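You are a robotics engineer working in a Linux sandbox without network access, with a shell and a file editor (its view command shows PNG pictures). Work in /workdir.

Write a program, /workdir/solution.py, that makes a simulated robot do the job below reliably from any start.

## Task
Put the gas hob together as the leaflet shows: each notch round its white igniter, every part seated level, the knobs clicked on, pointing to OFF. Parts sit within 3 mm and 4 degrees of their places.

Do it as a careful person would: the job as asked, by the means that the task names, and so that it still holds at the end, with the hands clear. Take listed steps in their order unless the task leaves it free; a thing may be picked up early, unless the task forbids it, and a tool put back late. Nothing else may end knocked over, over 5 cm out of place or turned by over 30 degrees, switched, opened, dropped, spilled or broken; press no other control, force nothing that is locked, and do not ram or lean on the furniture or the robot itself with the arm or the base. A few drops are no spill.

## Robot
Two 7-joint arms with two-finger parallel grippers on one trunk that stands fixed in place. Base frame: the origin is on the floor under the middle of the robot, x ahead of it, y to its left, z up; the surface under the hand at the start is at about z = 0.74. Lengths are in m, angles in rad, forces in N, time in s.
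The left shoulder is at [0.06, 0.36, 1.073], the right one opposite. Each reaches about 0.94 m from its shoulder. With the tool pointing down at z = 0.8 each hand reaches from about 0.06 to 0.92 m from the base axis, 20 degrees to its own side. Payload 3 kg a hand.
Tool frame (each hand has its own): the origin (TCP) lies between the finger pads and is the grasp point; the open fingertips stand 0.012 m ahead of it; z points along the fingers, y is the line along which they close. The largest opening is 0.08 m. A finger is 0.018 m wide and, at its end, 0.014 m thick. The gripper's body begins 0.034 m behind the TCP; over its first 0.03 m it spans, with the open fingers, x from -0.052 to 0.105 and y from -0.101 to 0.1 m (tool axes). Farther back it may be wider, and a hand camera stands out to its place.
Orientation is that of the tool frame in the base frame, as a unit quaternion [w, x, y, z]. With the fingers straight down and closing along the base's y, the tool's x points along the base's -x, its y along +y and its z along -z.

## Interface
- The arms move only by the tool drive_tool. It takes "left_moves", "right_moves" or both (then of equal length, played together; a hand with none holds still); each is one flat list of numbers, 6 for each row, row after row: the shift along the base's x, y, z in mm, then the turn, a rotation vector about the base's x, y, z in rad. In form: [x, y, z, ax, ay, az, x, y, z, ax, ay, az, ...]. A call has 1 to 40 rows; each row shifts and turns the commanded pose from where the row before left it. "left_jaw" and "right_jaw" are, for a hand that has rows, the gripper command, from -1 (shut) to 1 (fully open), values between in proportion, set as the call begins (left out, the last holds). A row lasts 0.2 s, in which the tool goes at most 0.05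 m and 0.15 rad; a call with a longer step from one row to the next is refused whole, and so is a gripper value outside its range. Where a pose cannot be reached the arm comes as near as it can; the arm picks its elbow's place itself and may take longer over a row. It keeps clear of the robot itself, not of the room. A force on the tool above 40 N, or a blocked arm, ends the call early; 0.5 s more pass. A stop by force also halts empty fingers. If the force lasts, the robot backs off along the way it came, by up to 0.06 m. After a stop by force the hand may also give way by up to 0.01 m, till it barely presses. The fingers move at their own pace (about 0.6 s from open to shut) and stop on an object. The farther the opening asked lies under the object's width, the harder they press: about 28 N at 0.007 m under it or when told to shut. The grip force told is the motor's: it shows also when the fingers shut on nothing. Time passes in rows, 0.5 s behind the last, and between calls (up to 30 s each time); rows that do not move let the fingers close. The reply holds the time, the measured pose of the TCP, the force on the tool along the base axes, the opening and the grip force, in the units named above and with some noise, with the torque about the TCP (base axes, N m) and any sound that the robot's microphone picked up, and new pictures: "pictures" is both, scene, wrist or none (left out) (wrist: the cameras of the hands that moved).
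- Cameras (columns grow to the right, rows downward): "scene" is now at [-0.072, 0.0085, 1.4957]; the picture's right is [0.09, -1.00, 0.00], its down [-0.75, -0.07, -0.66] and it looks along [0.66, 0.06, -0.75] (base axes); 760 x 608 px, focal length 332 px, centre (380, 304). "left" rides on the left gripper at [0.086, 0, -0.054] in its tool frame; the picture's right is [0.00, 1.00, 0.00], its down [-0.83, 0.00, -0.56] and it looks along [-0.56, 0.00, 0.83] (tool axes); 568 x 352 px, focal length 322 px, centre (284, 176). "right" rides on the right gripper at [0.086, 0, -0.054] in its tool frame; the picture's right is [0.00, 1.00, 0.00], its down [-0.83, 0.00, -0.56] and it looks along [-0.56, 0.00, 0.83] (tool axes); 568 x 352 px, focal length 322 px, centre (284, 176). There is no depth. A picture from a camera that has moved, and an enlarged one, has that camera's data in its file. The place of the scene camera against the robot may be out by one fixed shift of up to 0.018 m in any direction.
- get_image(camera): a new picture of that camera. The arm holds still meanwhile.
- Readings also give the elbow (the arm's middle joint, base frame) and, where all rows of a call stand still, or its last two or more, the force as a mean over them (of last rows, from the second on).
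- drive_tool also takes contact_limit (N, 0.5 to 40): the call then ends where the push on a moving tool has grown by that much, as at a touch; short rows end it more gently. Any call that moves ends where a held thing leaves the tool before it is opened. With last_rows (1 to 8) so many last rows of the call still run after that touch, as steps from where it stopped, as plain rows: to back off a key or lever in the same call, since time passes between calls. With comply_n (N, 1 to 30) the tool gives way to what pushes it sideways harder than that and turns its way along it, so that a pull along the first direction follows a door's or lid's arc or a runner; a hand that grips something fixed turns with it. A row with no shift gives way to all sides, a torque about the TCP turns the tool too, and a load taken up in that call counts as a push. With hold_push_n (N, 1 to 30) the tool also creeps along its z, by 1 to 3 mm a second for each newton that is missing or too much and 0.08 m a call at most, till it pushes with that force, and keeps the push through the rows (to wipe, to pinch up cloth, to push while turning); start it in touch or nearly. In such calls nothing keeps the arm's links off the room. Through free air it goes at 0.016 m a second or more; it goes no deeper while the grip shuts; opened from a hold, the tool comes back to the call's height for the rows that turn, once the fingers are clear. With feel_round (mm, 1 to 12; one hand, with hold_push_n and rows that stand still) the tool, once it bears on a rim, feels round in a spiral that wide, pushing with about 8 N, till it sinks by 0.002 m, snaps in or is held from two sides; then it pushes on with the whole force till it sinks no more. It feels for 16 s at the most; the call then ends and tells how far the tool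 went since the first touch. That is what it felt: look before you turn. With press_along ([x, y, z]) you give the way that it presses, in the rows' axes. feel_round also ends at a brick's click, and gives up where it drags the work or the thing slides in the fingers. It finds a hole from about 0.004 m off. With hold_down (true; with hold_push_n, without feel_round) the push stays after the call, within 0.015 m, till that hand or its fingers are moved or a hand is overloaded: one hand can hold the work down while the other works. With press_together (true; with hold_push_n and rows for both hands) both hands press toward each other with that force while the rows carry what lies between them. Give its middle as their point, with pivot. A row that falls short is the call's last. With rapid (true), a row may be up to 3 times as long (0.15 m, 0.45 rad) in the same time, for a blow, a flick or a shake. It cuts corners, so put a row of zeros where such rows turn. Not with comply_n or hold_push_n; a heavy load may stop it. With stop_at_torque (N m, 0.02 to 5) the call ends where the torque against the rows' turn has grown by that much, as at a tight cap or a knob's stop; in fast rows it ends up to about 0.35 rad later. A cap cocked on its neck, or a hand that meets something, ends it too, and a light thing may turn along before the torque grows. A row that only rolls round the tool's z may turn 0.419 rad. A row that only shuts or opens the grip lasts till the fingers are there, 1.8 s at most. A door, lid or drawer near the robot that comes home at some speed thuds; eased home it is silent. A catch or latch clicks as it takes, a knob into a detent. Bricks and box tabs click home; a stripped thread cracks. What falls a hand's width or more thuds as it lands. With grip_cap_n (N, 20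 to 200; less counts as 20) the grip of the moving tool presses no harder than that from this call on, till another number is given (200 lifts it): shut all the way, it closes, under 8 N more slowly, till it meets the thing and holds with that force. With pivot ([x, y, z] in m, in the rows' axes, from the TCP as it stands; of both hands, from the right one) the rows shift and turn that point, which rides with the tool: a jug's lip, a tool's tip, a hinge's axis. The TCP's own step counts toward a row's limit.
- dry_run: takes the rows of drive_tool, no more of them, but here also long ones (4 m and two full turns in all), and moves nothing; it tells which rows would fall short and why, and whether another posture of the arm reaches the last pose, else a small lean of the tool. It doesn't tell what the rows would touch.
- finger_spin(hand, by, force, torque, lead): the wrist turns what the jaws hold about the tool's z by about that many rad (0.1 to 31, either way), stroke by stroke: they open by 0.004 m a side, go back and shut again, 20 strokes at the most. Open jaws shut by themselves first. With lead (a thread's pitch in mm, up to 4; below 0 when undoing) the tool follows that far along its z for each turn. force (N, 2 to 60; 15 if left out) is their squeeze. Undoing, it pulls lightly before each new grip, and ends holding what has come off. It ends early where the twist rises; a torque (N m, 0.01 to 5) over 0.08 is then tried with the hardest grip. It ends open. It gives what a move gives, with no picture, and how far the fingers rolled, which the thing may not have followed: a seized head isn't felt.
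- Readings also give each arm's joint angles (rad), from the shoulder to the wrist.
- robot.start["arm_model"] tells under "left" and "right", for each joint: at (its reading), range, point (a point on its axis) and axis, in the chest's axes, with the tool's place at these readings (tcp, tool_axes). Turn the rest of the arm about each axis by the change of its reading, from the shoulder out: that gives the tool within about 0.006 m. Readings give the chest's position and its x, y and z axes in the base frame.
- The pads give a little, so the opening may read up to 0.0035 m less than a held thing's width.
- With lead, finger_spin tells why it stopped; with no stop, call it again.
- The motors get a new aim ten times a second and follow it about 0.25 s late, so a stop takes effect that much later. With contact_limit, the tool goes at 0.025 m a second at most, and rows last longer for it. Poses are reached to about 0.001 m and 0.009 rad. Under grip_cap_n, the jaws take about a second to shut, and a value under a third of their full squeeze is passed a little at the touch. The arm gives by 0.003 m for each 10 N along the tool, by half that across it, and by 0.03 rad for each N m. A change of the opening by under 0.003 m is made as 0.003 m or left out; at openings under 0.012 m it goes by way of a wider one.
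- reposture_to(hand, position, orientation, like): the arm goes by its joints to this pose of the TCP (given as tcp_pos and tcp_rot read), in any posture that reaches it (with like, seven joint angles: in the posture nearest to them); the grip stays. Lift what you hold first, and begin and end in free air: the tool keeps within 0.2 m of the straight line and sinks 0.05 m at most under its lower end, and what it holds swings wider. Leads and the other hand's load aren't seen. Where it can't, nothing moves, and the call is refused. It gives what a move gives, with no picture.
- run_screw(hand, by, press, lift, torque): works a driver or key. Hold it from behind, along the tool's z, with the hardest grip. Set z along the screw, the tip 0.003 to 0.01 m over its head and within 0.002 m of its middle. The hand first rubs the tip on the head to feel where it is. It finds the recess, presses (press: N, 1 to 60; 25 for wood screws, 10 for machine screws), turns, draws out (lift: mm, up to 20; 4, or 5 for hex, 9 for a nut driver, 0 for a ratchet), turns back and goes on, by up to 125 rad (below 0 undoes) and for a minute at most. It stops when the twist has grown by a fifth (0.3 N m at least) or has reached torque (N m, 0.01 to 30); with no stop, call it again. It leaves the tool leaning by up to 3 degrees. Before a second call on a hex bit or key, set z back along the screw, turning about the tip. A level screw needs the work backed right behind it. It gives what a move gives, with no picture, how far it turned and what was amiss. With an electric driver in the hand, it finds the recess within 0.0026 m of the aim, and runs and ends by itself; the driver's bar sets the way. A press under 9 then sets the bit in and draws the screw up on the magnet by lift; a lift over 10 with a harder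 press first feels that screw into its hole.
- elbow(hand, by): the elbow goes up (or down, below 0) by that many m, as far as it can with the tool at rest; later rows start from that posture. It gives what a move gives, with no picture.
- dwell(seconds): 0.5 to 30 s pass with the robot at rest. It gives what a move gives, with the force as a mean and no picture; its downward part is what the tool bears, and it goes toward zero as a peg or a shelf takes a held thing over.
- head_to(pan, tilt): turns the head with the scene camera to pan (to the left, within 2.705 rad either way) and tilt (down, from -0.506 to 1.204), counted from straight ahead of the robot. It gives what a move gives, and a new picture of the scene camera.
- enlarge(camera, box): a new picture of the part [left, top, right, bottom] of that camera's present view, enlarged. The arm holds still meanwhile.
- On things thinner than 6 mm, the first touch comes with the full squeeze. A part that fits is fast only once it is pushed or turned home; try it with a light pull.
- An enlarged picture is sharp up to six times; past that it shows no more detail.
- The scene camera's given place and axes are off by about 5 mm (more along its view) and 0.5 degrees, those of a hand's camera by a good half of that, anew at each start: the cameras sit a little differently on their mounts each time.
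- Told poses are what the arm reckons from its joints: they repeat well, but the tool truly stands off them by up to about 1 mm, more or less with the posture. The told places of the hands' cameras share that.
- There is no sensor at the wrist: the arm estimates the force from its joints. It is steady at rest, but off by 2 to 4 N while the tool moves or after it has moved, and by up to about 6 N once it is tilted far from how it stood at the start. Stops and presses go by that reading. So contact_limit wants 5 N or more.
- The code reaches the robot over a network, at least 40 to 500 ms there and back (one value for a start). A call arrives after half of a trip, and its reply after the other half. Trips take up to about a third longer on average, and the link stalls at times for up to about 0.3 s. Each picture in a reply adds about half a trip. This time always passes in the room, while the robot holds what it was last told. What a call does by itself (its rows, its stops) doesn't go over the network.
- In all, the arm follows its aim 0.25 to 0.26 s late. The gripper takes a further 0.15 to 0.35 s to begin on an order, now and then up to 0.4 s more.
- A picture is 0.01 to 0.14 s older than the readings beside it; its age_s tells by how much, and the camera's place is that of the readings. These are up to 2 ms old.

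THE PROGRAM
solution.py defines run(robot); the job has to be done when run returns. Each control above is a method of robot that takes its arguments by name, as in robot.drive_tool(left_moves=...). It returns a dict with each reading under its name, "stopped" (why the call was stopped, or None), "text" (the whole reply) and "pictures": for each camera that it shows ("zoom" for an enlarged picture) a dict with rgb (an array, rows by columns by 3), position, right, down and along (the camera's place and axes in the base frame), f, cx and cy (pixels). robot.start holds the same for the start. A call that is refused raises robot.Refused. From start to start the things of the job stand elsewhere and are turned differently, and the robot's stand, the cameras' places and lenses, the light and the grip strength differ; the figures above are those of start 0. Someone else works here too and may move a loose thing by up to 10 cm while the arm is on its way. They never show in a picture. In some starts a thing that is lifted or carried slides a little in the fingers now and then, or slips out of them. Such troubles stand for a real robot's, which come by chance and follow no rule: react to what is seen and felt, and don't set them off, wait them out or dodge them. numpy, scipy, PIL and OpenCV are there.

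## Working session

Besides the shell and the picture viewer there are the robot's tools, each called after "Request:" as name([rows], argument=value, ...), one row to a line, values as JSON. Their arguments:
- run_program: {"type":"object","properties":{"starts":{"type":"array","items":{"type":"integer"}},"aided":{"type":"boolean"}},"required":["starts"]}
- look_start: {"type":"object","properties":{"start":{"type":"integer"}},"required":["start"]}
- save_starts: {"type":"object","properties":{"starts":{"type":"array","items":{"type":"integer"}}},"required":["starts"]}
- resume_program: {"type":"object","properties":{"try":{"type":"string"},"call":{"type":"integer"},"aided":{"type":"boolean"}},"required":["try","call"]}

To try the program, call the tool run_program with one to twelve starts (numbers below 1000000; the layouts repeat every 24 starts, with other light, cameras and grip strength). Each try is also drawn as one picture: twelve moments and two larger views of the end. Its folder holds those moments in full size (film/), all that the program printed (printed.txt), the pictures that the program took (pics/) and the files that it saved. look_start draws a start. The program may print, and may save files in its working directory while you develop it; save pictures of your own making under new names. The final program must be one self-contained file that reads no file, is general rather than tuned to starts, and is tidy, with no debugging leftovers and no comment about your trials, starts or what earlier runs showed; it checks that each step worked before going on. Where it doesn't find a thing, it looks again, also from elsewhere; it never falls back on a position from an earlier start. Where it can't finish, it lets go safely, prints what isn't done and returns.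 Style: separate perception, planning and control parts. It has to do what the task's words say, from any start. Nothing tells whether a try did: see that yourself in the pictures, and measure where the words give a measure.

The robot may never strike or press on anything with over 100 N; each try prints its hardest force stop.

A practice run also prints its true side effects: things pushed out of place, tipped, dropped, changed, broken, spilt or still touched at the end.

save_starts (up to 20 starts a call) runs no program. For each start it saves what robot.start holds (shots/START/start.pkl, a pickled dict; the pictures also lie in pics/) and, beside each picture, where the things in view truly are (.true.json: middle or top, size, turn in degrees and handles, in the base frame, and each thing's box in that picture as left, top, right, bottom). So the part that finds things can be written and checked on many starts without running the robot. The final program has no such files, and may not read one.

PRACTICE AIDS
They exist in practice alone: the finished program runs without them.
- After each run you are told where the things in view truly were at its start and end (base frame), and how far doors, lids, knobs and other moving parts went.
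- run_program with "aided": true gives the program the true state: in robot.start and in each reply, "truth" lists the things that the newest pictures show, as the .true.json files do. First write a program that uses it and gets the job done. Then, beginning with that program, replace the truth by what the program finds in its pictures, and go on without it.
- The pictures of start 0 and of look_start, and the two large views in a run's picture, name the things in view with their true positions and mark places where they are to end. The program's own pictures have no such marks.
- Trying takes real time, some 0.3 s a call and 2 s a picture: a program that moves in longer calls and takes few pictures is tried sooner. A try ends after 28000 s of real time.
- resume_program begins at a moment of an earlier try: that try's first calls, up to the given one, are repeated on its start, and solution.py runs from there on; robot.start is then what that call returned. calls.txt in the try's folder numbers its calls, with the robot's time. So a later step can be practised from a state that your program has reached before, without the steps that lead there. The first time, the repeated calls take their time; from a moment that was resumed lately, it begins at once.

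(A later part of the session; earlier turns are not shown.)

```bash
cd /workdir; cat src/3_planning.py src/4_control.py
```

```text
# ---------------------------------------------------------------------------
# Planning
# ---------------------------------------------------------------------------

DOWN = turn(y=np.pi)
FINGERTIP = 12 * MM
HAND_CAMERA, HAND_CAMERA_AXIS = np.array([0.086, 0.0, -0.054]), np.array([-0.56, 0.0, 0.83])
LOOKING_DISTANCE = 0.07


def finger_points(openings):
    """Points on the fingers at each of the openings (mm), in the tool frame."""
    one = np.r_[lattice(np.linspace(-9, 9, 7), np.linspace(0, 13.3, 7), [12]),
                lattice([-9, 9], [0, 7, 13.5], [6, 0, -6, -14]),
                lattice([-10, -5, 0, 5, 10], [17], [-10]),
                lattice([-11, -5, 0, 5, 11], [21, 26], [-20])]
    return np.concatenate([(one + [0, opening / 2, 0]) * [1, side, 1]
                           for opening in openings for side in (-1, 1)]) * MM


BODY_POINTS = np.r_[lattice([-21, -7, 7, 21], np.linspace(-102, 102, 15), [-34]),
                    lattice([-31, 31], np.linspace(-102, 102, 15), [-50]),
                    lattice([60, 74, 87, 100, 112], [-15, 0, 15], [-46]),
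                    lattice([-52], [-20, 0, 20], [-60]),
                    lattice([-55, 0, 55], [-55, 0, 55], [-110, -170, -230])] * MM
HAND_POINTS = np.r_[BODY_POINTS, finger_points((0, 40, 80))]


def crowding(relief, poses, grip):
    """The cost of having the hand at each pose; infinite where it would hit something."""
    fingers = finger_points((grip.width, grip.free))
    tight, loose, wide = (relief.clearance(poses, fingers, margin) for margin in relief.maps)
    body = relief.clearance(poses, BODY_POINTS, 10)
    cost = (30.0 * (tight < -0.7 * MM) + 2.0 * (loose < -0.7 * MM) + 0.5 * (wide < -0.7 * MM)
            + 2 * np.clip(1 - body / (20 * MM), 0, 1))
    return np.where((tight > -4 * MM) & (body > 4 * MM), cost, np.inf)


class Reach:
    """Where an arm can hold its tool with the elbow up."""

    UPPER, LOWER, LINK, TOOL = 0.3266, 0.3928, 0.088, 0.207

    def __init__(self, model, chest):
        points = np.array(model["point"])
        self.shoulder = chest + points[0]
        link, tool = points[6] - points[5], np.eye(4)
        tool[:3, :3] = np.transpose(model["tool_axes"])
        roll = yaw_of(tool @ DOWN) - np.arctan2(link[1], link[0])
        limits = roll + model["axis"][6][2] * (np.array(model["range"][6]) - model["at"][6])
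        self.mid_roll, self.roll_range = limits.mean(), np.ptp(limits) / 2

    def stretch(self, poses):
        """How far the poses are from the shoulder, seen from above."""
        return distance(poses, shift(*self.shoulder))

    def strain(self, poses):
        """The cost of each pose to the arm; infinite where it is out of reach."""
        ahead, along = -poses[..., :3, 0], poses[..., :3, 2]
        flange = poses[..., :3, 3] - self.TOOL * along - self.shoulder
        out = unit(flange * [1, 1, 0])
        link = unit(out - dot(out, along) * along)
        wrist = flange - self.LINK * link
        span = np.sqrt(dot(wrist, wrist))
        corner = (self.LOWER ** 2 + span ** 2 - self.UPPER ** 2) / (2 * self.LOWER * span)
        pitch = np.arccos(corner.clip(-1, 1)) - np.arcsin(wrist[..., 2:] / span) + 12.1 * DEG
        forearm = out * np.cos(pitch) - UP * np.sin(pitch)
        bend, aside = dot(forearm, link), np.cross(along, link)
        link = unit(np.maximum(bend, 0.4) * link + dot(forearm, aside) * aside)
        span = np.linalg.norm(flange - self.LINK * link, axis=-1)
        roll = np.arctan2(-dot(np.cross(link, ahead), along), dot(link, ahead))[..., 0]
        spare = self.roll_range - abs(wrapped(roll - self.mid_roll))
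        bend = bend[..., 0]
        possible = (span > 0.225) & (span < 0.7165) & (spare > 10 * DEG) & (bend > -0.35)
        cost = ((np.maximum(span - 0.67, 0) / 0.025) ** 2 + np.maximum(1 - spare / (60 * DEG), 0)
                + 5 * np.maximum(-bend, 0))
        return np.where(possible, cost, np.inf)

    def heading(self, pose):
        """The tool's turn about the vertical, counted within the range of the wrist."""
        middle = np.arctan2(*(pose[:3, 3] - self.shoulder)[1::-1]) + self.mid_roll
        return middle + wrapped(np.arctan2(-pose[0, 1], pose[1, 1]) - middle)

    def sweep(self, start, goal, count):
        """Poses along a straight line; the tool turns the way round that the wrist allows."""
        first, last = self.heading(start), self.heading(goal)
        base = turn(z=-first) @ start
        lean = difference(turn(z=-last) @ goal, base)[3:]
        poses = np.array([turn(z=first + share * (last - first)) @ turn(*share * lean) @ base
                          for share in np.linspace(0, 1, count)])
        poses[:, :3, 3] = np.linspace(start[:3, 3], goal[:3, 3], count)
        return poses


def route(reach, relief, start, goal, points, margin):
    """Corners of a way up, across and down on which the points clear everything by margin."""
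    top = max(start[2, 3], goal[2, 3])
    ends = [raised(pose, top - pose[2, 3]) for pose in (start, goal)]
    lift = max(0.0, margin - relief.clearance(reach.sweep(*ends, 60), points, 10).min())
    return [raised(pose, lift) for pose in ends] + [goal]


@lru_cache
def grip_poses(grip):
    """All the ways to hold a part with a grip, as tool poses in the part's frame."""
    leans = [lean for lean in np.array([0, 8, 15, 22, 30, 38, 45]) * DEG if lean <= grip.lean]
    return np.array([
        turn(z=yaw) @ shift(0, offset * MM, grip.tips * MM + FINGERTIP * np.cos(lean)
                            + 9 * MM * abs(np.sin(lean))) @ turn(y=lean) @ DOWN
        for yaw in np.arange(0, FULL - DEG, grip.step)
        for offset in {grip.offset, -grip.offset}
        for lean in {*leans, *np.negative(leans)}])


def variants(kind, pose):
    """The pose at each of the turns in which the part serves as well."""
    return np.array([pose @ turn(z=yaw)
                     for yaw in np.arange(0, FULL - DEG, kind.period or 15 * DEG)])


def hover_over(grasp):
    """The pose from which the hand's camera looks at what lies at the grasp."""
    return grasp @ shift(z=-LOOKING_DISTANCE)


@dataclass
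class Move:
    """One carry: the tool takes the part at tool (in the part's frame) and sets it at goal."""
    cost: float
    side: str
    part: Part
    grip: Grip
    tool: np.ndarray
    goal: np.ndarray
    place: Place = None

    @property
    def grasp(self):
        return self.part.pose @ self.tool


class Planner:
    """Chooses arms, grips and viewpoints; it shuns the grasps that have failed."""

    RELAY_COST = 5.0

    def __init__(self, world, reaches):
        self.world, self.reaches, self.failed = world, reaches, []

    def pose_costs(self, side, relief, poses, grip):
        cost = self.reaches[side].strain(poses)
        possible = np.isfinite(cost)
        cost[possible] += crowding(relief, poses[possible], grip)
        for pose in self.failed:
            alike = abs(poses - pose)[..., :3, :3].max((-1, -2)) < 0.45
            cost += 3.0 * (alike & (distance(poses, pose) < 0.02))
        return cost

    def carry(self, part, goal, relief):
        """The cheapest way for one arm to bring the part to the goal, or None."""
        return cheapest(self.carry_by(side, grip, part, goal, relief)
                        for side in self.reaches for grip in part.kind.grips)

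    def carry_by(self, side, grip, part, goal, relief):
        kind, reach, tools = part.kind, self.reaches[side], grip_poses(grip)
        starts, goals = part.pose @ tools, variants(kind, goal)
        taking = (np.arccos(np.clip(-tools[:, 2, 2], -1, 1)) / (20 * DEG)) ** 2
        taking += 0.3 * kind.grips.index(grip) + self.pose_costs(side, relief, starts, grip)
        if kind.period == FULL:
            taking += (1 + tools[:, 0, 0]) * (0.1 if kind is KNOB else 1.5)
        usable = np.argsort(taking)[:min(np.isfinite(taking).sum(), 120)]
        ends = goals[:, None] @ tools[usable]
        total = taking[usable] + self.pose_costs(side, relief, ends, grip)
        total += 0.1 * (2 - starts[usable, 1, 1] - ends[..., 1, 1])
        for flat in np.argsort(total, axis=None)[:min(np.isfinite(total).sum(), 60)]:
            i, j = np.unravel_index(flat, total.shape)
            start, end = starts[usable[j]], ends[i, j]
            top = max(start[2, 3], end[2, 3]) + 0.035
            way = reach.sweep(raised(start, top - start[2, 3]), raised(end, top - end[2, 3]), 16)
            if np.isfinite(reach.strain(np.r_[way, [hover_over(start)]])).all():
                return Move(total[i, j], side, part, grip, tools[usable[j]], goals[i])
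        return None

    def free_spots(self, kind, relief, yaw):
        """Poses on the plate or on the table, among the work, where a part can stand clear."""
        hob = self.world.hob
        spots = np.array([hob @ shift(x, y) @ turn(z=yaw - yaw_of(hob)) for x, y
                          in lattice(np.arange(-0.2, 0.3, 0.01), np.arange(-0.6, 0.6, 0.01))])
        edge = (abs((inverse(hob) @ spots)[:, :2, 3]) - np.array(PLATE[:2]) * MM).max(1)
        spots[edge > 0, 2, 3] = self.world.table
        inset = spots[:, 0, 3] - hob[0, 3] + PLATE[0] * MM + 0.03
        spots = spots[(abs(edge) > 0.72 * kind.shape.radius) & (inset > kind.shape.radius)]
        return spots[relief.clearance(spots, footprint(kind.shape), 4) > -0.5 * MM]

    def relay(self, part, goal, relief):
        """The first of two carries that bring the part to the goal, or None."""
        spots = self.free_spots(part.kind, relief, yaw_of(goal))
        arms = [min(self.reaches.values(), key=lambda reach: reach.stretch(pose))
                for pose in (part.pose, goal)]
        rating = (distance(spots, part.pose) + distance(spots, goal)
                  + 5 * np.maximum(np.max([arm.stretch(spots) for arm in arms], axis=0) - 0.7, 0)
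                  + 0.2 * (relief.clearance(spots, footprint(part.kind.shape), 10) < -MM))
        moves = []
        for spot in spread_out(spots, rating, 0.06, 8):
            first = self.carry(part, spot, relief)
            second = first and self.carry(Part(part.kind, first.goal), goal, relief)
            if second:
                first.cost += second.cost + self.RELAY_COST
                moves.append(first)
        return cheapest(moves)

    def bring(self, part, place, *ignored):
        """The next move on a part's way to its place, or None."""
        relief, goal = Relief(self.world, part, *ignored), self.world.hob @ place.pose
        direct = self.carry(part, goal, relief)
        if direct:
            direct.place = place
            if direct.cost < self.RELAY_COST:
                return direct
        return cheapest([direct, self.relay(part, goal, relief)])

    def put_aside(self, part, keep_clear):
        """A move that takes a part to a free spot well away from a pose, or None."""
        relief = Relief(self.world, part)
        spots = self.free_spots(part.kind, relief, yaw_of(part.pose))
        spots = spots[distance(spots, keep_clear) > part.kind.shape.radius + 0.12]
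        return cheapest(self.carry(part, spot, relief)
                        for spot in spread_out(spots, distance(spots, part.pose), 0.06, 8))

    def next_move(self, place):
        """The next move towards filling a place; it may first clear the way. None if none."""
        site, parts = self.world.hob @ place.pose, self.world.parts
        covers = [part for later in PLACES[PLACES.index(place):] for part in parts
                  if part.place is later and distance(part.pose, site) < 0.02]
        if covers:
            return self.put_aside(covers[-1], site)
        wanted = [part for part in parts if part.kind is place.kind and part.place is None]
        move = cheapest(self.bring(part, place) for part in wanted)
        if move:
            return move
        for part in wanted:
            for other in sorted(parts, key=lambda other: distance(other.pose, part.pose))[1:7]:
                if self.on_top(other) and self.bring(part, place, other):
                    move = move or self.put_aside(other, part.pose)
        return move

    def on_top(self, part):
        return not any(other.place and other.place.base is part.place is not None
                       for other in self.world.parts)

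    def set_down(self, side, part, grip, tool):
        """A move that puts a held part on the nearest free spot, or None."""
        relief = Relief(self.world, part)
        spots = self.free_spots(part.kind, relief, yaw_of(part.pose))
        cost = self.pose_costs(side, relief, spots @ tool, grip) + 10 * distance(spots, part.pose)
        return next((Move(0, side, part, grip, tool, spot)
                     for spot in spread_out(spots, cost, 0.06, 1)), None)

    def viewpoints(self, target, range_, count):
        """Sides and tool poses from which a hand's camera sees the target, well apart."""
        yaws = np.arange(-180, 180, 15) * DEG
        back = shift(*-HAND_CAMERA - range_ * HAND_CAMERA_AXIS)
        poses = np.array([shift(*target[:3, 3]) @ turn(z=yaw) @ DOWN @ back for yaw in yaws])
        side = min(self.reaches, key=lambda side: self.reaches[side].stretch(target))
        cost = self.reaches[side].strain(poses) + 0.3 * abs(yaws)
        cost[Relief(self.world).clearance(poses, HAND_POINTS, 10) < 15 * MM] = np.inf
        chosen = []
        while len(chosen) < count and np.isfinite(cost).any():
            chosen.append((side, poses[cost.argmin()]))
            cost[abs(wrapped(yaws - yaws[cost.argmin()])) < 70 * DEG] = np.inf
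        return chosen


def cheapest(moves):
    return min(filter(None, moves), key=lambda move: move.cost, default=None)


# ---------------------------------------------------------------------------
# Control
# ---------------------------------------------------------------------------

class Setback(Exception):
    """A step didn't go as planned; the job looks again and has another go."""


class Link:
    """The robot's controls; keeps the latest readings and the sounds heard."""

    def __init__(self, robot):
        self.robot, self.readings, self.sounds = robot, dict(robot.start), ""

    def call(self, control, **arguments):
        try:
            reply = getattr(self.robot, control)(**arguments)
        except self.robot.Refused as refusal:
            raise Setback(f"{control} was refused: {refusal}") from None
        self.readings.update(reply)
        self.sounds += str(reply.get("heard") or "")
        return reply

    def enlarged(self, camera, left, top, width, size):
        """An enlarged picture of a box of that width, moved into the picture if need be."""
        width = int(np.clip(width, size[0] / 6, size[0]))
        height = round(width * size[1] / size[0])
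        left, top = int(np.clip(left, 0, size[0] - width)), int(np.clip(top, 0, size[1] - height))
        reply = self.call("enlarge", camera=camera, box=[left, top, left + width, top + height])
        return reply["pictures"]["zoom"]


class Head:
    def __init__(self, link):
        self.link, self.mount = link, np.eye(4)

    def overview(self):
        return View(self.link.call("get_image", camera="scene")["pictures"]["scene"], self.mount)

    def survey(self, low, high, z):
        """Enlarged views that cover a rectangle at height z."""
        view = self.overview()
        corners = view.project(lattice(*zip(low, high), [z]))[0].clip(0, view.size)
        first, extent = corners.min(0), np.ptp(corners, axis=0)
        tile = view.size * 0.75 * view.f / view.size[0]
        starts = [first[k] + (np.linspace(0, extent[k] - tile[k], count) if count > 1
                              else np.array([extent[k] - tile[k]]) / 2)
                  for k, count in enumerate(np.ceil(extent / tile).astype(int))]
        return [View(self.link.enlarged("scene", left, top, tile[0], view.size), self.mount)
                for left, top in lattice(*starts)]


class Arm:
    ROW_TURN, MOST_ROWS, WIDEST, GIVE = 0.13, 40, 80, 0.4 * MM

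    def __init__(self, link, side):
        self.link, self.side, self.mount = link, side, np.eye(4)
        start = link.robot.start
        self.reach = Reach(start["arm_model"][side], np.array(start["chest position"]))

    def reading(self, name):
        return np.array(self.link.readings[f"{self.side}_{name}"])

    @property
    def pose(self):
        pose = shift(*self.reading("tcp_pos"))
        pose[:3, :3] = Rotation.from_quat(np.roll(self.reading("tcp_rot"), -1)).as_matrix()
        return pose

    @property
    def opening(self):
        """In mm."""
        return float(self.reading("opening")) / MM

    def drive(self, rows, opening=None, **options):
        """Plays rows of six numbers (m and rad), till they end or a call is stopped."""
        if opening is not None:
            options[f"{self.side}_jaw"] = float(np.clip(2 * opening / self.WIDEST - 1, -1, 1))
        rows = np.reshape(rows, (-1, 6)) / [MM, MM, MM, 1, 1, 1]
        for first in range(0, len(rows), self.MOST_ROWS):
            options[f"{self.side}_moves"] = rows[first:first + self.MOST_ROWS].ravel().tolist()
            reply = self.link.call("drive_tool", **options)
            if reply["stopped"]:
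                break
        return reply

    def rows(self, start, goal, stride):
        step = difference(goal, start)
        swing = abs(self.reach.heading(goal) - self.reach.heading(start))
        count = max(np.linalg.norm(step[:3]) / stride,
                    (swing + np.linalg.norm(step[3:5])) / self.ROW_TURN,
                    np.linalg.norm(step[3:]) / self.ROW_TURN)
        poses = self.reach.sweep(start, goal, int(count) + 2)
        return [difference(after, before) for before, after in zip(poses, poses[1:])]

    def go(self, *corners, stride=40 * MM, opening=None):
        """Moves through free air, with a short rest at each corner."""
        rows, start = [], self.pose
        for corner in corners:
            if abs(difference(corner, start)).max() > 1e-4 or corner is corners[-1]:
                rows += [*self.rows(start, corner, stride), np.zeros(6)]
                start = corner
        stopped = self.drive(rows, opening)["stopped"]
        miss = difference(corners[-1], self.pose)
        if stopped or np.linalg.norm(miss[:3]) > 6 * MM or np.linalg.norm(miss[3:]) > 3 * DEG:
            raise Setback(f"the {self.side} hand didn't arrive ({stopped or 'out of reach'})")

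    def settle(self, goal):
        """Corrects what a move has left over."""
        for _ in range(3):
            miss = difference(goal, self.pose)
            if np.linalg.norm(miss[:2]) < 0.3 * MM and np.linalg.norm(miss[3:]) < 0.2 * DEG:
                break
            self.go(goal, stride=10 * MM)

    def approach(self, goal, slow=6 * MM, limit=7):
        """Moves to the goal, slowly at the end, unless a touch ends the move; tells if one did."""
        start = self.pose
        back = difference(start, goal)
        near = nudged(goal, back * min(1, slow / np.linalg.norm(back[:3])))
        rows = self.rows(start, near, 5 * MM) + self.rows(near, goal, 1.2 * MM)
        return bool(self.drive(rows, contact_limit=limit)["stopped"])

    def press(self, force):
        """Pushes down with that force on what the tool touches, and eases off again."""
        start = self.pose
        depth = 8 * MM + force * self.GIVE
        if not self.approach(raised(start, -depth), slow=depth, limit=force):
            left = depth - (start[2, 3] - self.pose[2, 3])
            self.drive(np.tile([0, 0, left / 4, 0, 0, 0], 4))

    def set_fingers(self, opening):
        self.drive(np.zeros(18), opening)

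    def raise_elbow(self):
        """Brings the elbow back up if it has swung aside."""
        aside = unit(np.cross(self.pose[:3, 3] - self.reach.shoulder, UP))
        if abs((self.reading("elbow") - self.reach.shoulder) @ aside) > 0.07:
            self.link.call("elbow", hand=self.side, by=0.2)

    def view_of(self, picture):
        return View(picture, self.mount, [(hand_shape(self.opening * MM), self.pose)])

    def look(self):
        return self.view_of(self.link.call("get_image", camera=self.side)["pictures"][self.side])
```

```bash
cd /workdir; cat src/5_job.py; cat dev/tail.py; cat dev/rep.sh
```

```text
# ---------------------------------------------------------------------------
# The job
# ---------------------------------------------------------------------------

PARKED = {"left": shift(0.45, 0.6, 1.15) @ DOWN, "right": shift(0.45, -0.55, 1.15) @ DOWN}
BARE_PLATE = {"left": shift(-0.06, 0.11), "right": shift(-0.025, -0.115)}
LEVEL, ASKEW = freedom_of(2, 0.4, 0.3, 1.5), freedom_of(3, 3.5, 4, 3)


class Stuck(Exception):
    """The job can't go on."""


@dataclass
class Hold:
    """A part in a hand; in_hand is its pose in the tool frame."""
    arm: Arm
    part: Part
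    grip: Grip
    in_hand: np.ndarray

    @property
    def pose(self):
        return self.arm.pose @ self.in_hand

    @property
    def firm(self):
        return abs(self.arm.opening - self.grip.width + 0.7) < 3


class Job:
    MOST_TRIES = 14

    def __init__(self, robot):
        self.link = Link(robot)
        self.head = Head(self.link)
        self.arms = {side: Arm(self.link, side) for side in PARKED}
        self.world = self.planner = self.hold = None

    # Moving about

    def travel(self, arm, goal, opening=None):
        """Moves an empty hand over everything to the goal, once the other is out of the way."""
        for other in self.arms.values():
            if other is not arm:
                self.park(other)
        corners = route(arm.reach, Relief(self.world), arm.pose, goal, HAND_POINTS, 35 * MM)
        arm.go(*corners, stride=48 * MM, opening=opening)
        arm.raise_elbow()

    def park(self, *arms):
        for arm in arms or self.arms.values():
            goal, pose = PARKED[arm.side], arm.pose
            if distance(pose, goal) > 0.02:
                arm.go(raised(pose, max(0, 0.95 - pose[2, 3])), goal, stride=48 * MM)

    def look_round(self, target, range_, count):
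        """Views of a target from a hand's camera, from different sides."""
        views = []
        for side, pose in self.planner.viewpoints(target, range_, count):
            self.travel(self.arms[side], pose, Arm.WIDEST)
            views.append(self.arms[side].look())
        return views

    # Getting to know the scene

    def prepare(self):
        self.park()
        views = self.head.survey(*WORKTOP, TABLE_GUESS)
        seen = find_hob(views)
        if seen is None:
            raise Stuck("the hob doesn't show")
        hob = levelled(seen)
        self.head.mount = inverse(views[0].told) @ hob @ inverse(seen) @ views[0].told
        self.world = World(hob, find_leaflet([self.head.overview()], hob))
        self.planner = Planner(self.world, {side: arm.reach for side, arm in self.arms.items()})
        left, right = [self.calibrate(arm) for arm in self.arms.values()]
        self.world.hob = nudged(left, difference(right, left) / 2)
        correction = self.world.hob @ inverse(hob)
        self.world.leaflet = correction @ self.world.leaflet
        self.head.mount = inverse(views[0].told) @ self.world.hob @ inverse(seen) @ views[0].told
        for view in views:
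            view.pose = view.told @ self.head.mount
        find_parts(self.world, KINDS, views, *WORKTOP)

    def calibrate(self, arm):
        """Finds where the hand's camera sits; returns the hob's pose as this arm reckons it."""
        spot, views = BARE_PLATE[arm.side], []
        site = self.world.hob @ spot
        for yaw in (-65 * DEG, 0, 65 * DEG):
            self.travel(arm, raised(site, 0.1) @ turn(z=yaw + arm.reach.mid_roll / 2) @ DOWN, 0)
            views.append(arm.look())
        site = fit(HOB, self.world.hob, views, freedom_of(12, 12, 0.2, 1)).pose @ spot
        touch = raised(levelled(site), FINGERTIP) @ turn(z=yaw_of(arm.pose @ DOWN)) @ DOWN
        for clear in (20 * MM, 4 * MM):
            arm.go(raised(touch, clear))
            if not arm.approach(raised(touch, -15 * MM), slow=30 * MM):
                raise Stuck("the hob's plate isn't where it shows")
            touch = arm.pose
        solution = solve_mount(views, site @ inverse(spot), spot, touch[2, 3] - FINGERTIP)
        arm.go(raised(touch, 0.05))
        if solution is None:
            raise Stuck(f"the {arm.side} hand's camera doesn't show the hob")
        arm.mount, hob = solution
        return hob

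    def trace(self, lost):
        """Looks for a part round where it was lost."""
        radius, world = 0.13, self.world
        centre, margin = lost.pose[:2, 3], radius + lost.kind.shape.radius
        self.park()
        views = self.head.survey(centre - margin, centre + margin, world.hob[2, 3])
        views += self.look_round(shift(*centre, world.hob[2, 3]), 0.2 + lost.kind.shape.radius, 2)
        pose = find_fallen(world, lost, views, radius)
        if pose is not None:
            world.parts.append(Part(lost.kind, pose))

    def search(self, kind):
        """Looks all over the table for what is missing, with the head and then with the hands."""
        world = self.world
        self.park()
        find_parts(world, KINDS, self.head.survey(*WORKTOP, world.table), *WORKTOP)
        for spot in lattice([-0.12, 0.14], [-0.56, -0.28, 0, 0.28, 0.56]):
            if world.missing(kind):
                site = world.hob @ shift(*spot)
                views = self.look_round(site, 0.28, 1)
                if views:
                    find_parts(world, KINDS, views, site[:2, 3] - 0.3, site[:2, 3] + 0.3)

    # Taking a part

    def sight(self, arm, part):
        """Measures a part from above its grasp; tells whether it lies as the plan had it."""
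        found = measure(part.kind, part.pose, [arm.look()], self.world.solids(part, near=part.pose),
                        freedom_of(4, 0.8, 0.4, 2), ASKEW)
        if found.quality < 0.35:
            raise Setback(f"the {part.kind.name} isn't where it was")
        if not found.turn_seen:
            found.pose = found.pose @ turn(z=120 * DEG)
        change = abs(difference(found.pose, part.pose))
        part.pose = levelled(found.pose) if tilt_of(found.pose) < 2 * DEG else found.pose
        return change[:3].max() < 8 * MM and change[3:].max() < 8 * DEG

    def take(self, arm, move):
        part, grip, grasp = move.part, move.grip, move.grasp
        above = part.pose @ shift(z=part.kind.shape.height + (8 - grip.tips) * MM) @ move.tool
        arm.go(above)
        arm.settle(above)
        if arm.approach(grasp) and arm.pose[2, 3] > grasp[2, 3] + 1.5 * MM:
            raise Setback(f"the fingers met something on their way to the {part.kind.name}")
        arm.set_fingers(0 if grip.free > grip.width else grip.width + 8)
        centred = arm.pose
        centred[:3, 3] += centred[:3, 1] * (centred[:3, 1] @ (grasp - centred)[:3, 3])
        hold = Hold(arm, part, grip, inverse(centred) @ part.pose)
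        if not hold.firm:
            arm.set_fingers(grip.free)
            raise Setback(f"the grip on the {part.kind.name} is wrong")
        self.hold, part.place = hold, None

    def let_go(self):
        hold, self.hold = self.hold, None
        hold.part.pose = hold.pose
        hold.arm.set_fingers(hold.grip.free)
        height = hold.part.kind.shape.height + (10 - hold.grip.tips) * MM
        hold.arm.go(raised(hold.arm.pose, height), stride=10 * MM)

    # Setting it down

    def check_hold(self, view):
        """Measures how the part lies in the hand."""
        hold = self.hold
        found = measure(hold.part.kind, hold.pose, [view], [], LEVEL, ASKEW)
        if (not hold.firm or found.quality < 0.3
                or abs(difference(found.pose, hold.pose)[5]) > 25 * DEG):
            raise Setback(f"the {hold.part.kind.name} doesn't lie in the hand as it did")
        hold.in_hand = inverse(hold.arm.pose) @ found.pose

    def target(self, move, view):
        """The move's goal, corrected by where the view shows what the part is to sit on."""
        if move.place is None:
            return move.goal
        world, base = self.world, move.place.base and self.world.part_at(move.place.base)
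        screens = [(move.part.kind.shape, self.hold.pose),
                   *world.solids(move.part, base, near=move.goal)[1:]]
        if base is None:
            shape, nominal, freedom = HOB, world.hob, freedom_of(1.5, 0.7, 0.1, 0.1)
        else:
            shape, nominal = base.kind.shape, world.hob @ base.place.pose
            freedom = freedom_of(1.5, 0.5, 0.2, 0.5 * base.kind.square)
        found = fit(shape, nominal, [view], freedom, screens)
        if found.quality < 0.2:
            raise Setback(f"the seat of the {move.place.name} doesn't show")
        return levelled(found.pose @ inverse(nominal) @ move.goal)

    def put(self, move):
        """Carries the held part to the move's goal and lowers it there; returns its pose."""
        hold, arm = self.hold, self.hold.arm
        relief, under = Relief(self.world, hold.part), footprint(hold.part.kind.shape)
        clear = max(0.0, -relief.clearance(move.goal, under, 0)) + 5 * MM
        hover = raised(move.goal, max(clear + 8 * MM, 30 * MM)) @ move.tool
        points = np.r_[HAND_POINTS, apply(hold.in_hand, under)]
        corners = route(arm.reach, relief, arm.pose, hover, points, 12 * MM)
        arm.go(raised(arm.pose, 10 * MM), *corners, stride=30 * MM)
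        clicks = hold.part.kind is KNOB and move.place is not None
        for _ in range(3):
            view = arm.look()
            self.check_hold(view)
            goal = self.target(move, view)
            seat = goal @ inverse(hold.in_hand)
            arm.go(raised(seat, clear), stride=15 * MM)
            arm.settle(raised(seat, clear))
            self.link.sounds = ""
            arm.approach(raised(seat, -5 * MM), slow=13 * MM)
            if not hold.firm:
                raise Setback(f"the {hold.part.kind.name} left the hand")
            if arm.pose[2, 3] - seat[2, 3] < (3.5 if clicks else 1.5) * MM:
                if not clicks or self.click():
                    return goal
            arm.go(raised(seat, hover[2, 3] - seat[2, 3]), stride=15 * MM)
        raise Setback(f"the {hold.part.kind.name} catches on its way down")

    def click(self):
        """Presses the held knob ever harder until it is heard to click on; tells if it was."""
        for force in (16, 22, 28, 34):
            if "snap" not in self.link.sounds:
                self.hold.arm.press(force)
        return "snap" in self.link.sounds

    def seated(self, part, goal, views):
        """Measures a part; tells whether it sits level at the goal."""
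        kind = part.kind
        found = measure(kind, goal, views, self.world.solids(part, near=goal), LEVEL, ASKEW)
        if found.quality < 0.3:
            return False
        part.pose, miss = found.pose, difference(found.pose, goal)
        return (np.hypot(*miss[:2]) < 2.2 * MM and abs(miss[2]) < 2 * MM
                and tilt_of(found.pose) * kind.shape.radius < 1.5 * MM
                and (not kind.period or abs(miss[5]) < (1.2 if kind.square else 3) * DEG))

    def execute(self, move):
        arm, part = self.arms[move.side], move.part
        self.travel(arm, hover_over(move.grasp), move.grip.free)
        if not self.sight(arm, part):
            return
        self.take(arm, move)
        goal = self.put(move)
        seat = arm.pose
        self.let_go()
        if move.place:
            arm.go(hover_over(seat))
            views = [arm.look()]
            if not (self.seated(part, goal, views)
                    or self.seated(part, goal, views + self.look_round(goal, 0.17, 2))):
                raise Setback(f"the {part.kind.name} doesn't sit right")
            part.pose, part.place = goal, move.place

    # Getting over setbacks

    def recover(self, part):
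        """Empties the hand, draws it up, and gives the part up for lost."""
        hold = self.hold
        if hold:
            hold.arm.drive(np.zeros(18))
            part.pose = hold.pose
            if hold.firm:
                self.set_down()
            else:
                self.hold = None
        if part:
            self.world.lose(part)
        for arm in self.arms.values():
            arm.drive(arm.rows(arm.pose, raised(arm.pose, max(0, 0.9 - arm.pose[2, 3])), 15 * MM))

    def set_down(self):
        """Puts the held part on a free spot or, failing that, on whatever is under it."""
        hold, arm = self.hold, self.hold.arm
        move = self.planner.set_down(arm.side, hold.part, hold.grip, inverse(hold.in_hand))
        if move:
            points = np.r_[HAND_POINTS, apply(hold.in_hand, footprint(hold.part.kind.shape))]
            hover = raised(move.goal, 20 * MM) @ move.tool
            with suppress(Setback):
                arm.go(*route(arm.reach, Relief(self.world, hold.part), arm.pose, hover, points,
                              12 * MM), stride=30 * MM)
        drop = hold.pose[2, 3] - self.world.table + 10 * MM
        if hold.firm:
            arm.approach(raised(arm.pose, -drop), slow=drop)
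        with suppress(Setback):
            self.let_go()

    # The leaflet's steps

    def open_places(self):
        return [place for place in PLACES if not (self.world and self.world.part_at(place))]

    def next_move(self, place):
        world = self.world
        while world.lost:
            self.trace(world.lost.pop())
        if world.missing(place.kind):
            self.search(place.kind)
        move = self.planner.next_move(place)
        if move is None:
            raise Stuck(f"no {place.kind.name} can be brought to its place")
        return move

    def assemble(self):
        self.prepare()
        tries = Counter()
        while self.open_places():
            place, move = self.open_places()[0], None
            tries[place] += 1
            if tries[place] > self.MOST_TRIES:
                raise Stuck(f"the {place.name} won't go on")
            try:
                move = self.next_move(place)
                grasp = move.grasp
                self.execute(move)
            except Setback as setback:
                print(f"{place.name}: {setback}; looking again.")
                if move:
                    self.planner.failed.append(grasp)
                self.recover(move and move.part)


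def run(robot):
    job = Job(robot)
    try:
        job.assemble()
    except (Stuck, Setback) as trouble:
        print(f"Stopped: {trouble}.")
    with suppress(Setback):
        job.park()
    undone = [place.name for place in job.open_places()]
    print(f"Not in place: {', '.join(undone)}." if undone else "The hob is put together.")


# ----- development instrumentation (not part of the final file) -----
import builtins, traceback, pickle, time as _time
np.set_printoptions(precision=1, suppress=True, linewidth=200)
def print(*a):
    with open('log.txt', 'a') as f: builtins.print(*a, file=f)
def _desc(p): return '%.1f %.1f %.1f y%.1f t%.1f' % (*p[:3, 3] / MM, yaw_of(p) / DEG, tilt_of(p) / DEG)
def _d(a, b): return ' '.join('%.1f' % x for x in difference(a, b) / freedom_of(1, 1, 1, 1))
_n, _last = [0], {}
_call = Link.call
def _logged_call(self, control, **k):
    r = _call(self, control, **k); _n[0] += 1
    if r.get('truth'): _last['truth'] = r['truth']['things'] if isinstance(r['truth'], dict) else r['truth']
    stop = str(r.get('stopped') or '').split('; the comm')[0].replace('stopped in ', '')
    if (stop and 'as much as was asked' not in stop) or r.get('heard'):
        print('    [%d] %s %s heard=%s open %.1f %.1f' % (_n[0], control, stop, r.get('heard'), r['left_opening'] / MM, r['right_opening'] / MM))
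    return r
Link.call = _logged_call
_names = {id(k.shape): k.name for k in KINDS}; _names[id(HOB)] = 'hob'
def _versus(name, shape, pose):
    T = [t for t in _last.get('truth', []) if t['name'] == name]
    if not T: return ''
    c = apply(pose, [0, 0, {'cap': 0.006}.get(name[-3:], shape.height / 2)]); t = min(T, key=lambda t: np.linalg.norm(c - t['centre']))
    return '| f-t %s t%s z%s' % (' '.join('%.1f' % x for x in (c - t['centre']) / MM), t.get('tilt'), t.get('foot_top_z'))
def _draw(v, shape, pose, screens):
    if not hasattr(v, 'dbg'): v.dbg = cv2.resize(v.rgb[:, :, ::-1], None, fx=1.5, fy=1.5, interpolation=cv2.INTER_CUBIC); v.k = 0; v.n = _n[0]
    P = apply(pose, shape.points); uv = (v.project(P[v.sees(P, [(shape, pose), *screens])])[0] + .5) * 1.5 - .5
    for x, y in np.rint(uv).astype(int): v.dbg[y, x] = [(0, 255, 0), (255, 0, 255), (255, 255, 0), (0, 0, 255)][v.k % 4]
    v.k += 1; cv2.imwrite('dbg_%03d.jpg' % v.n, v.dbg[::-1, ::-1], [cv2.IMWRITE_JPEG_QUALITY, 92, cv2.IMWRITE_JPEG_SAMPLING_FACTOR, 0x111111])
import sys as _sys
_measure, _fit = measure, fit
def measure(kind, pose, views, screens, *freedoms):
    _last['qs'] = []
    f = _measure(kind, pose, views, screens, *freedoms); who = _sys._getframe(1).f_code.co_name
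    if who not in ('find_parts', '<listcomp>') and (who != 'find_fallen' or len(freedoms[0]) and freedoms[0][0] == 2 * MM):
        print('    [%d] %s q%.2f (%s) s%.2f%s d %s %s' % (_n[0], who, f.quality, ' '.join(_last['qs']), f.share, '' if f.turn_seen else ' NOTURN', _d(f.pose, pose), _versus(kind.name, kind.shape, f.pose)))
        if views[-1].screens: _draw(views[-1], kind.shape, f.pose, screens)
    return f
def fit(shape, pose, views, freedom, screens=()):
    f = _fit(shape, pose, views, freedom, screens); _last.setdefault('qs', []).append('%.2f' % f.quality)
    if _sys._getframe(1).f_code.co_name == 'target':
        print('    [%d] target %s q%.2f s%.2f d %s %s' % (_n[0], _names[id(shape)], f.quality, f.share, _d(f.pose, pose), _versus(_names[id(shape)], shape, f.pose)))
        _draw(views[0], shape, f.pose, screens)
    return f
def _wrap(cls, name, after):
    old = getattr(cls, name)
    def new(self, *a, **k):
        r = old(self, *a, **k); after(self, r, *a); return r
    setattr(cls, name, new)
_wrap(Job, 'calibrate', lambda s, r, arm: print('calib', arm.side, _d(arm.mount, np.eye(4)), '|', _desc(r)))
_wrap(Job, 'prepare', lambda s, r: print('found', len(s.world.parts), [k.name for k in KINDS if s.world.missing(k)]))
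_wrap(Job, 'trace', lambda s, r, lost: print('TRACE', lost.kind.name, _desc(lost.pose), '->', 'none' if s.world.missing(lost.kind) else _desc(s.world.parts[-1].pose)))
_wrap(Job, 'search', lambda s, r, kind: print('SEARCH', kind.name, 'missing', [k.name for k in KINDS if s.world.missing(k)]))
_wrap(Job, 'take', lambda s, r, arm, move: print('    grip %.1f miss %s' % (arm.opening, _d(arm.pose, move.grasp))))
_wrap(Job, 'put', lambda s, r, move: print('    down %s' % _d(s.hold.pose, r)))
_execute = Job.execute
def _logged_execute(self, move):
    print('[%d] t=%.0f MOVE %s %s g%d at %s cost %.1f lean %.0f head %.0f -> %s' % (_n[0], self.link.readings['clock'], move.side, move.part.kind.name, move.part.kind.grips.index(move.grip), _desc(move.part.pose), move.cost,
          np.degrees(np.arccos(-move.tool[2, 2].clip(-1, 1))), self.arms[move.side].reach.heading(move.grasp) / DEG, move.place.name if move.place else _desc(move.goal)))
    _execute(self, move)
Job.execute = _logged_execute
_run = run
def run(robot):
    try: _run(robot)
    except Exception: print(traceback.format_exc())
    print('END cpu %.0f' % _time.process_time())
#!/bin/bash
# short report of a run: everything but routine lines
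for d in /workdir/runs/$1_start*; do echo "== $(basename $d) moves $(grep -c MOVE $d/log.txt) snaps $(grep -c snap $d/log.txt)"
grep -v -E 'MOVE|\] (sight|check_hold|target|seated|inspect) |^    (grip|down) |^calib|heard=snap|^found 19' $d/log.txt | cut -c1-${2:-190} | head -${3:-30}; done
```

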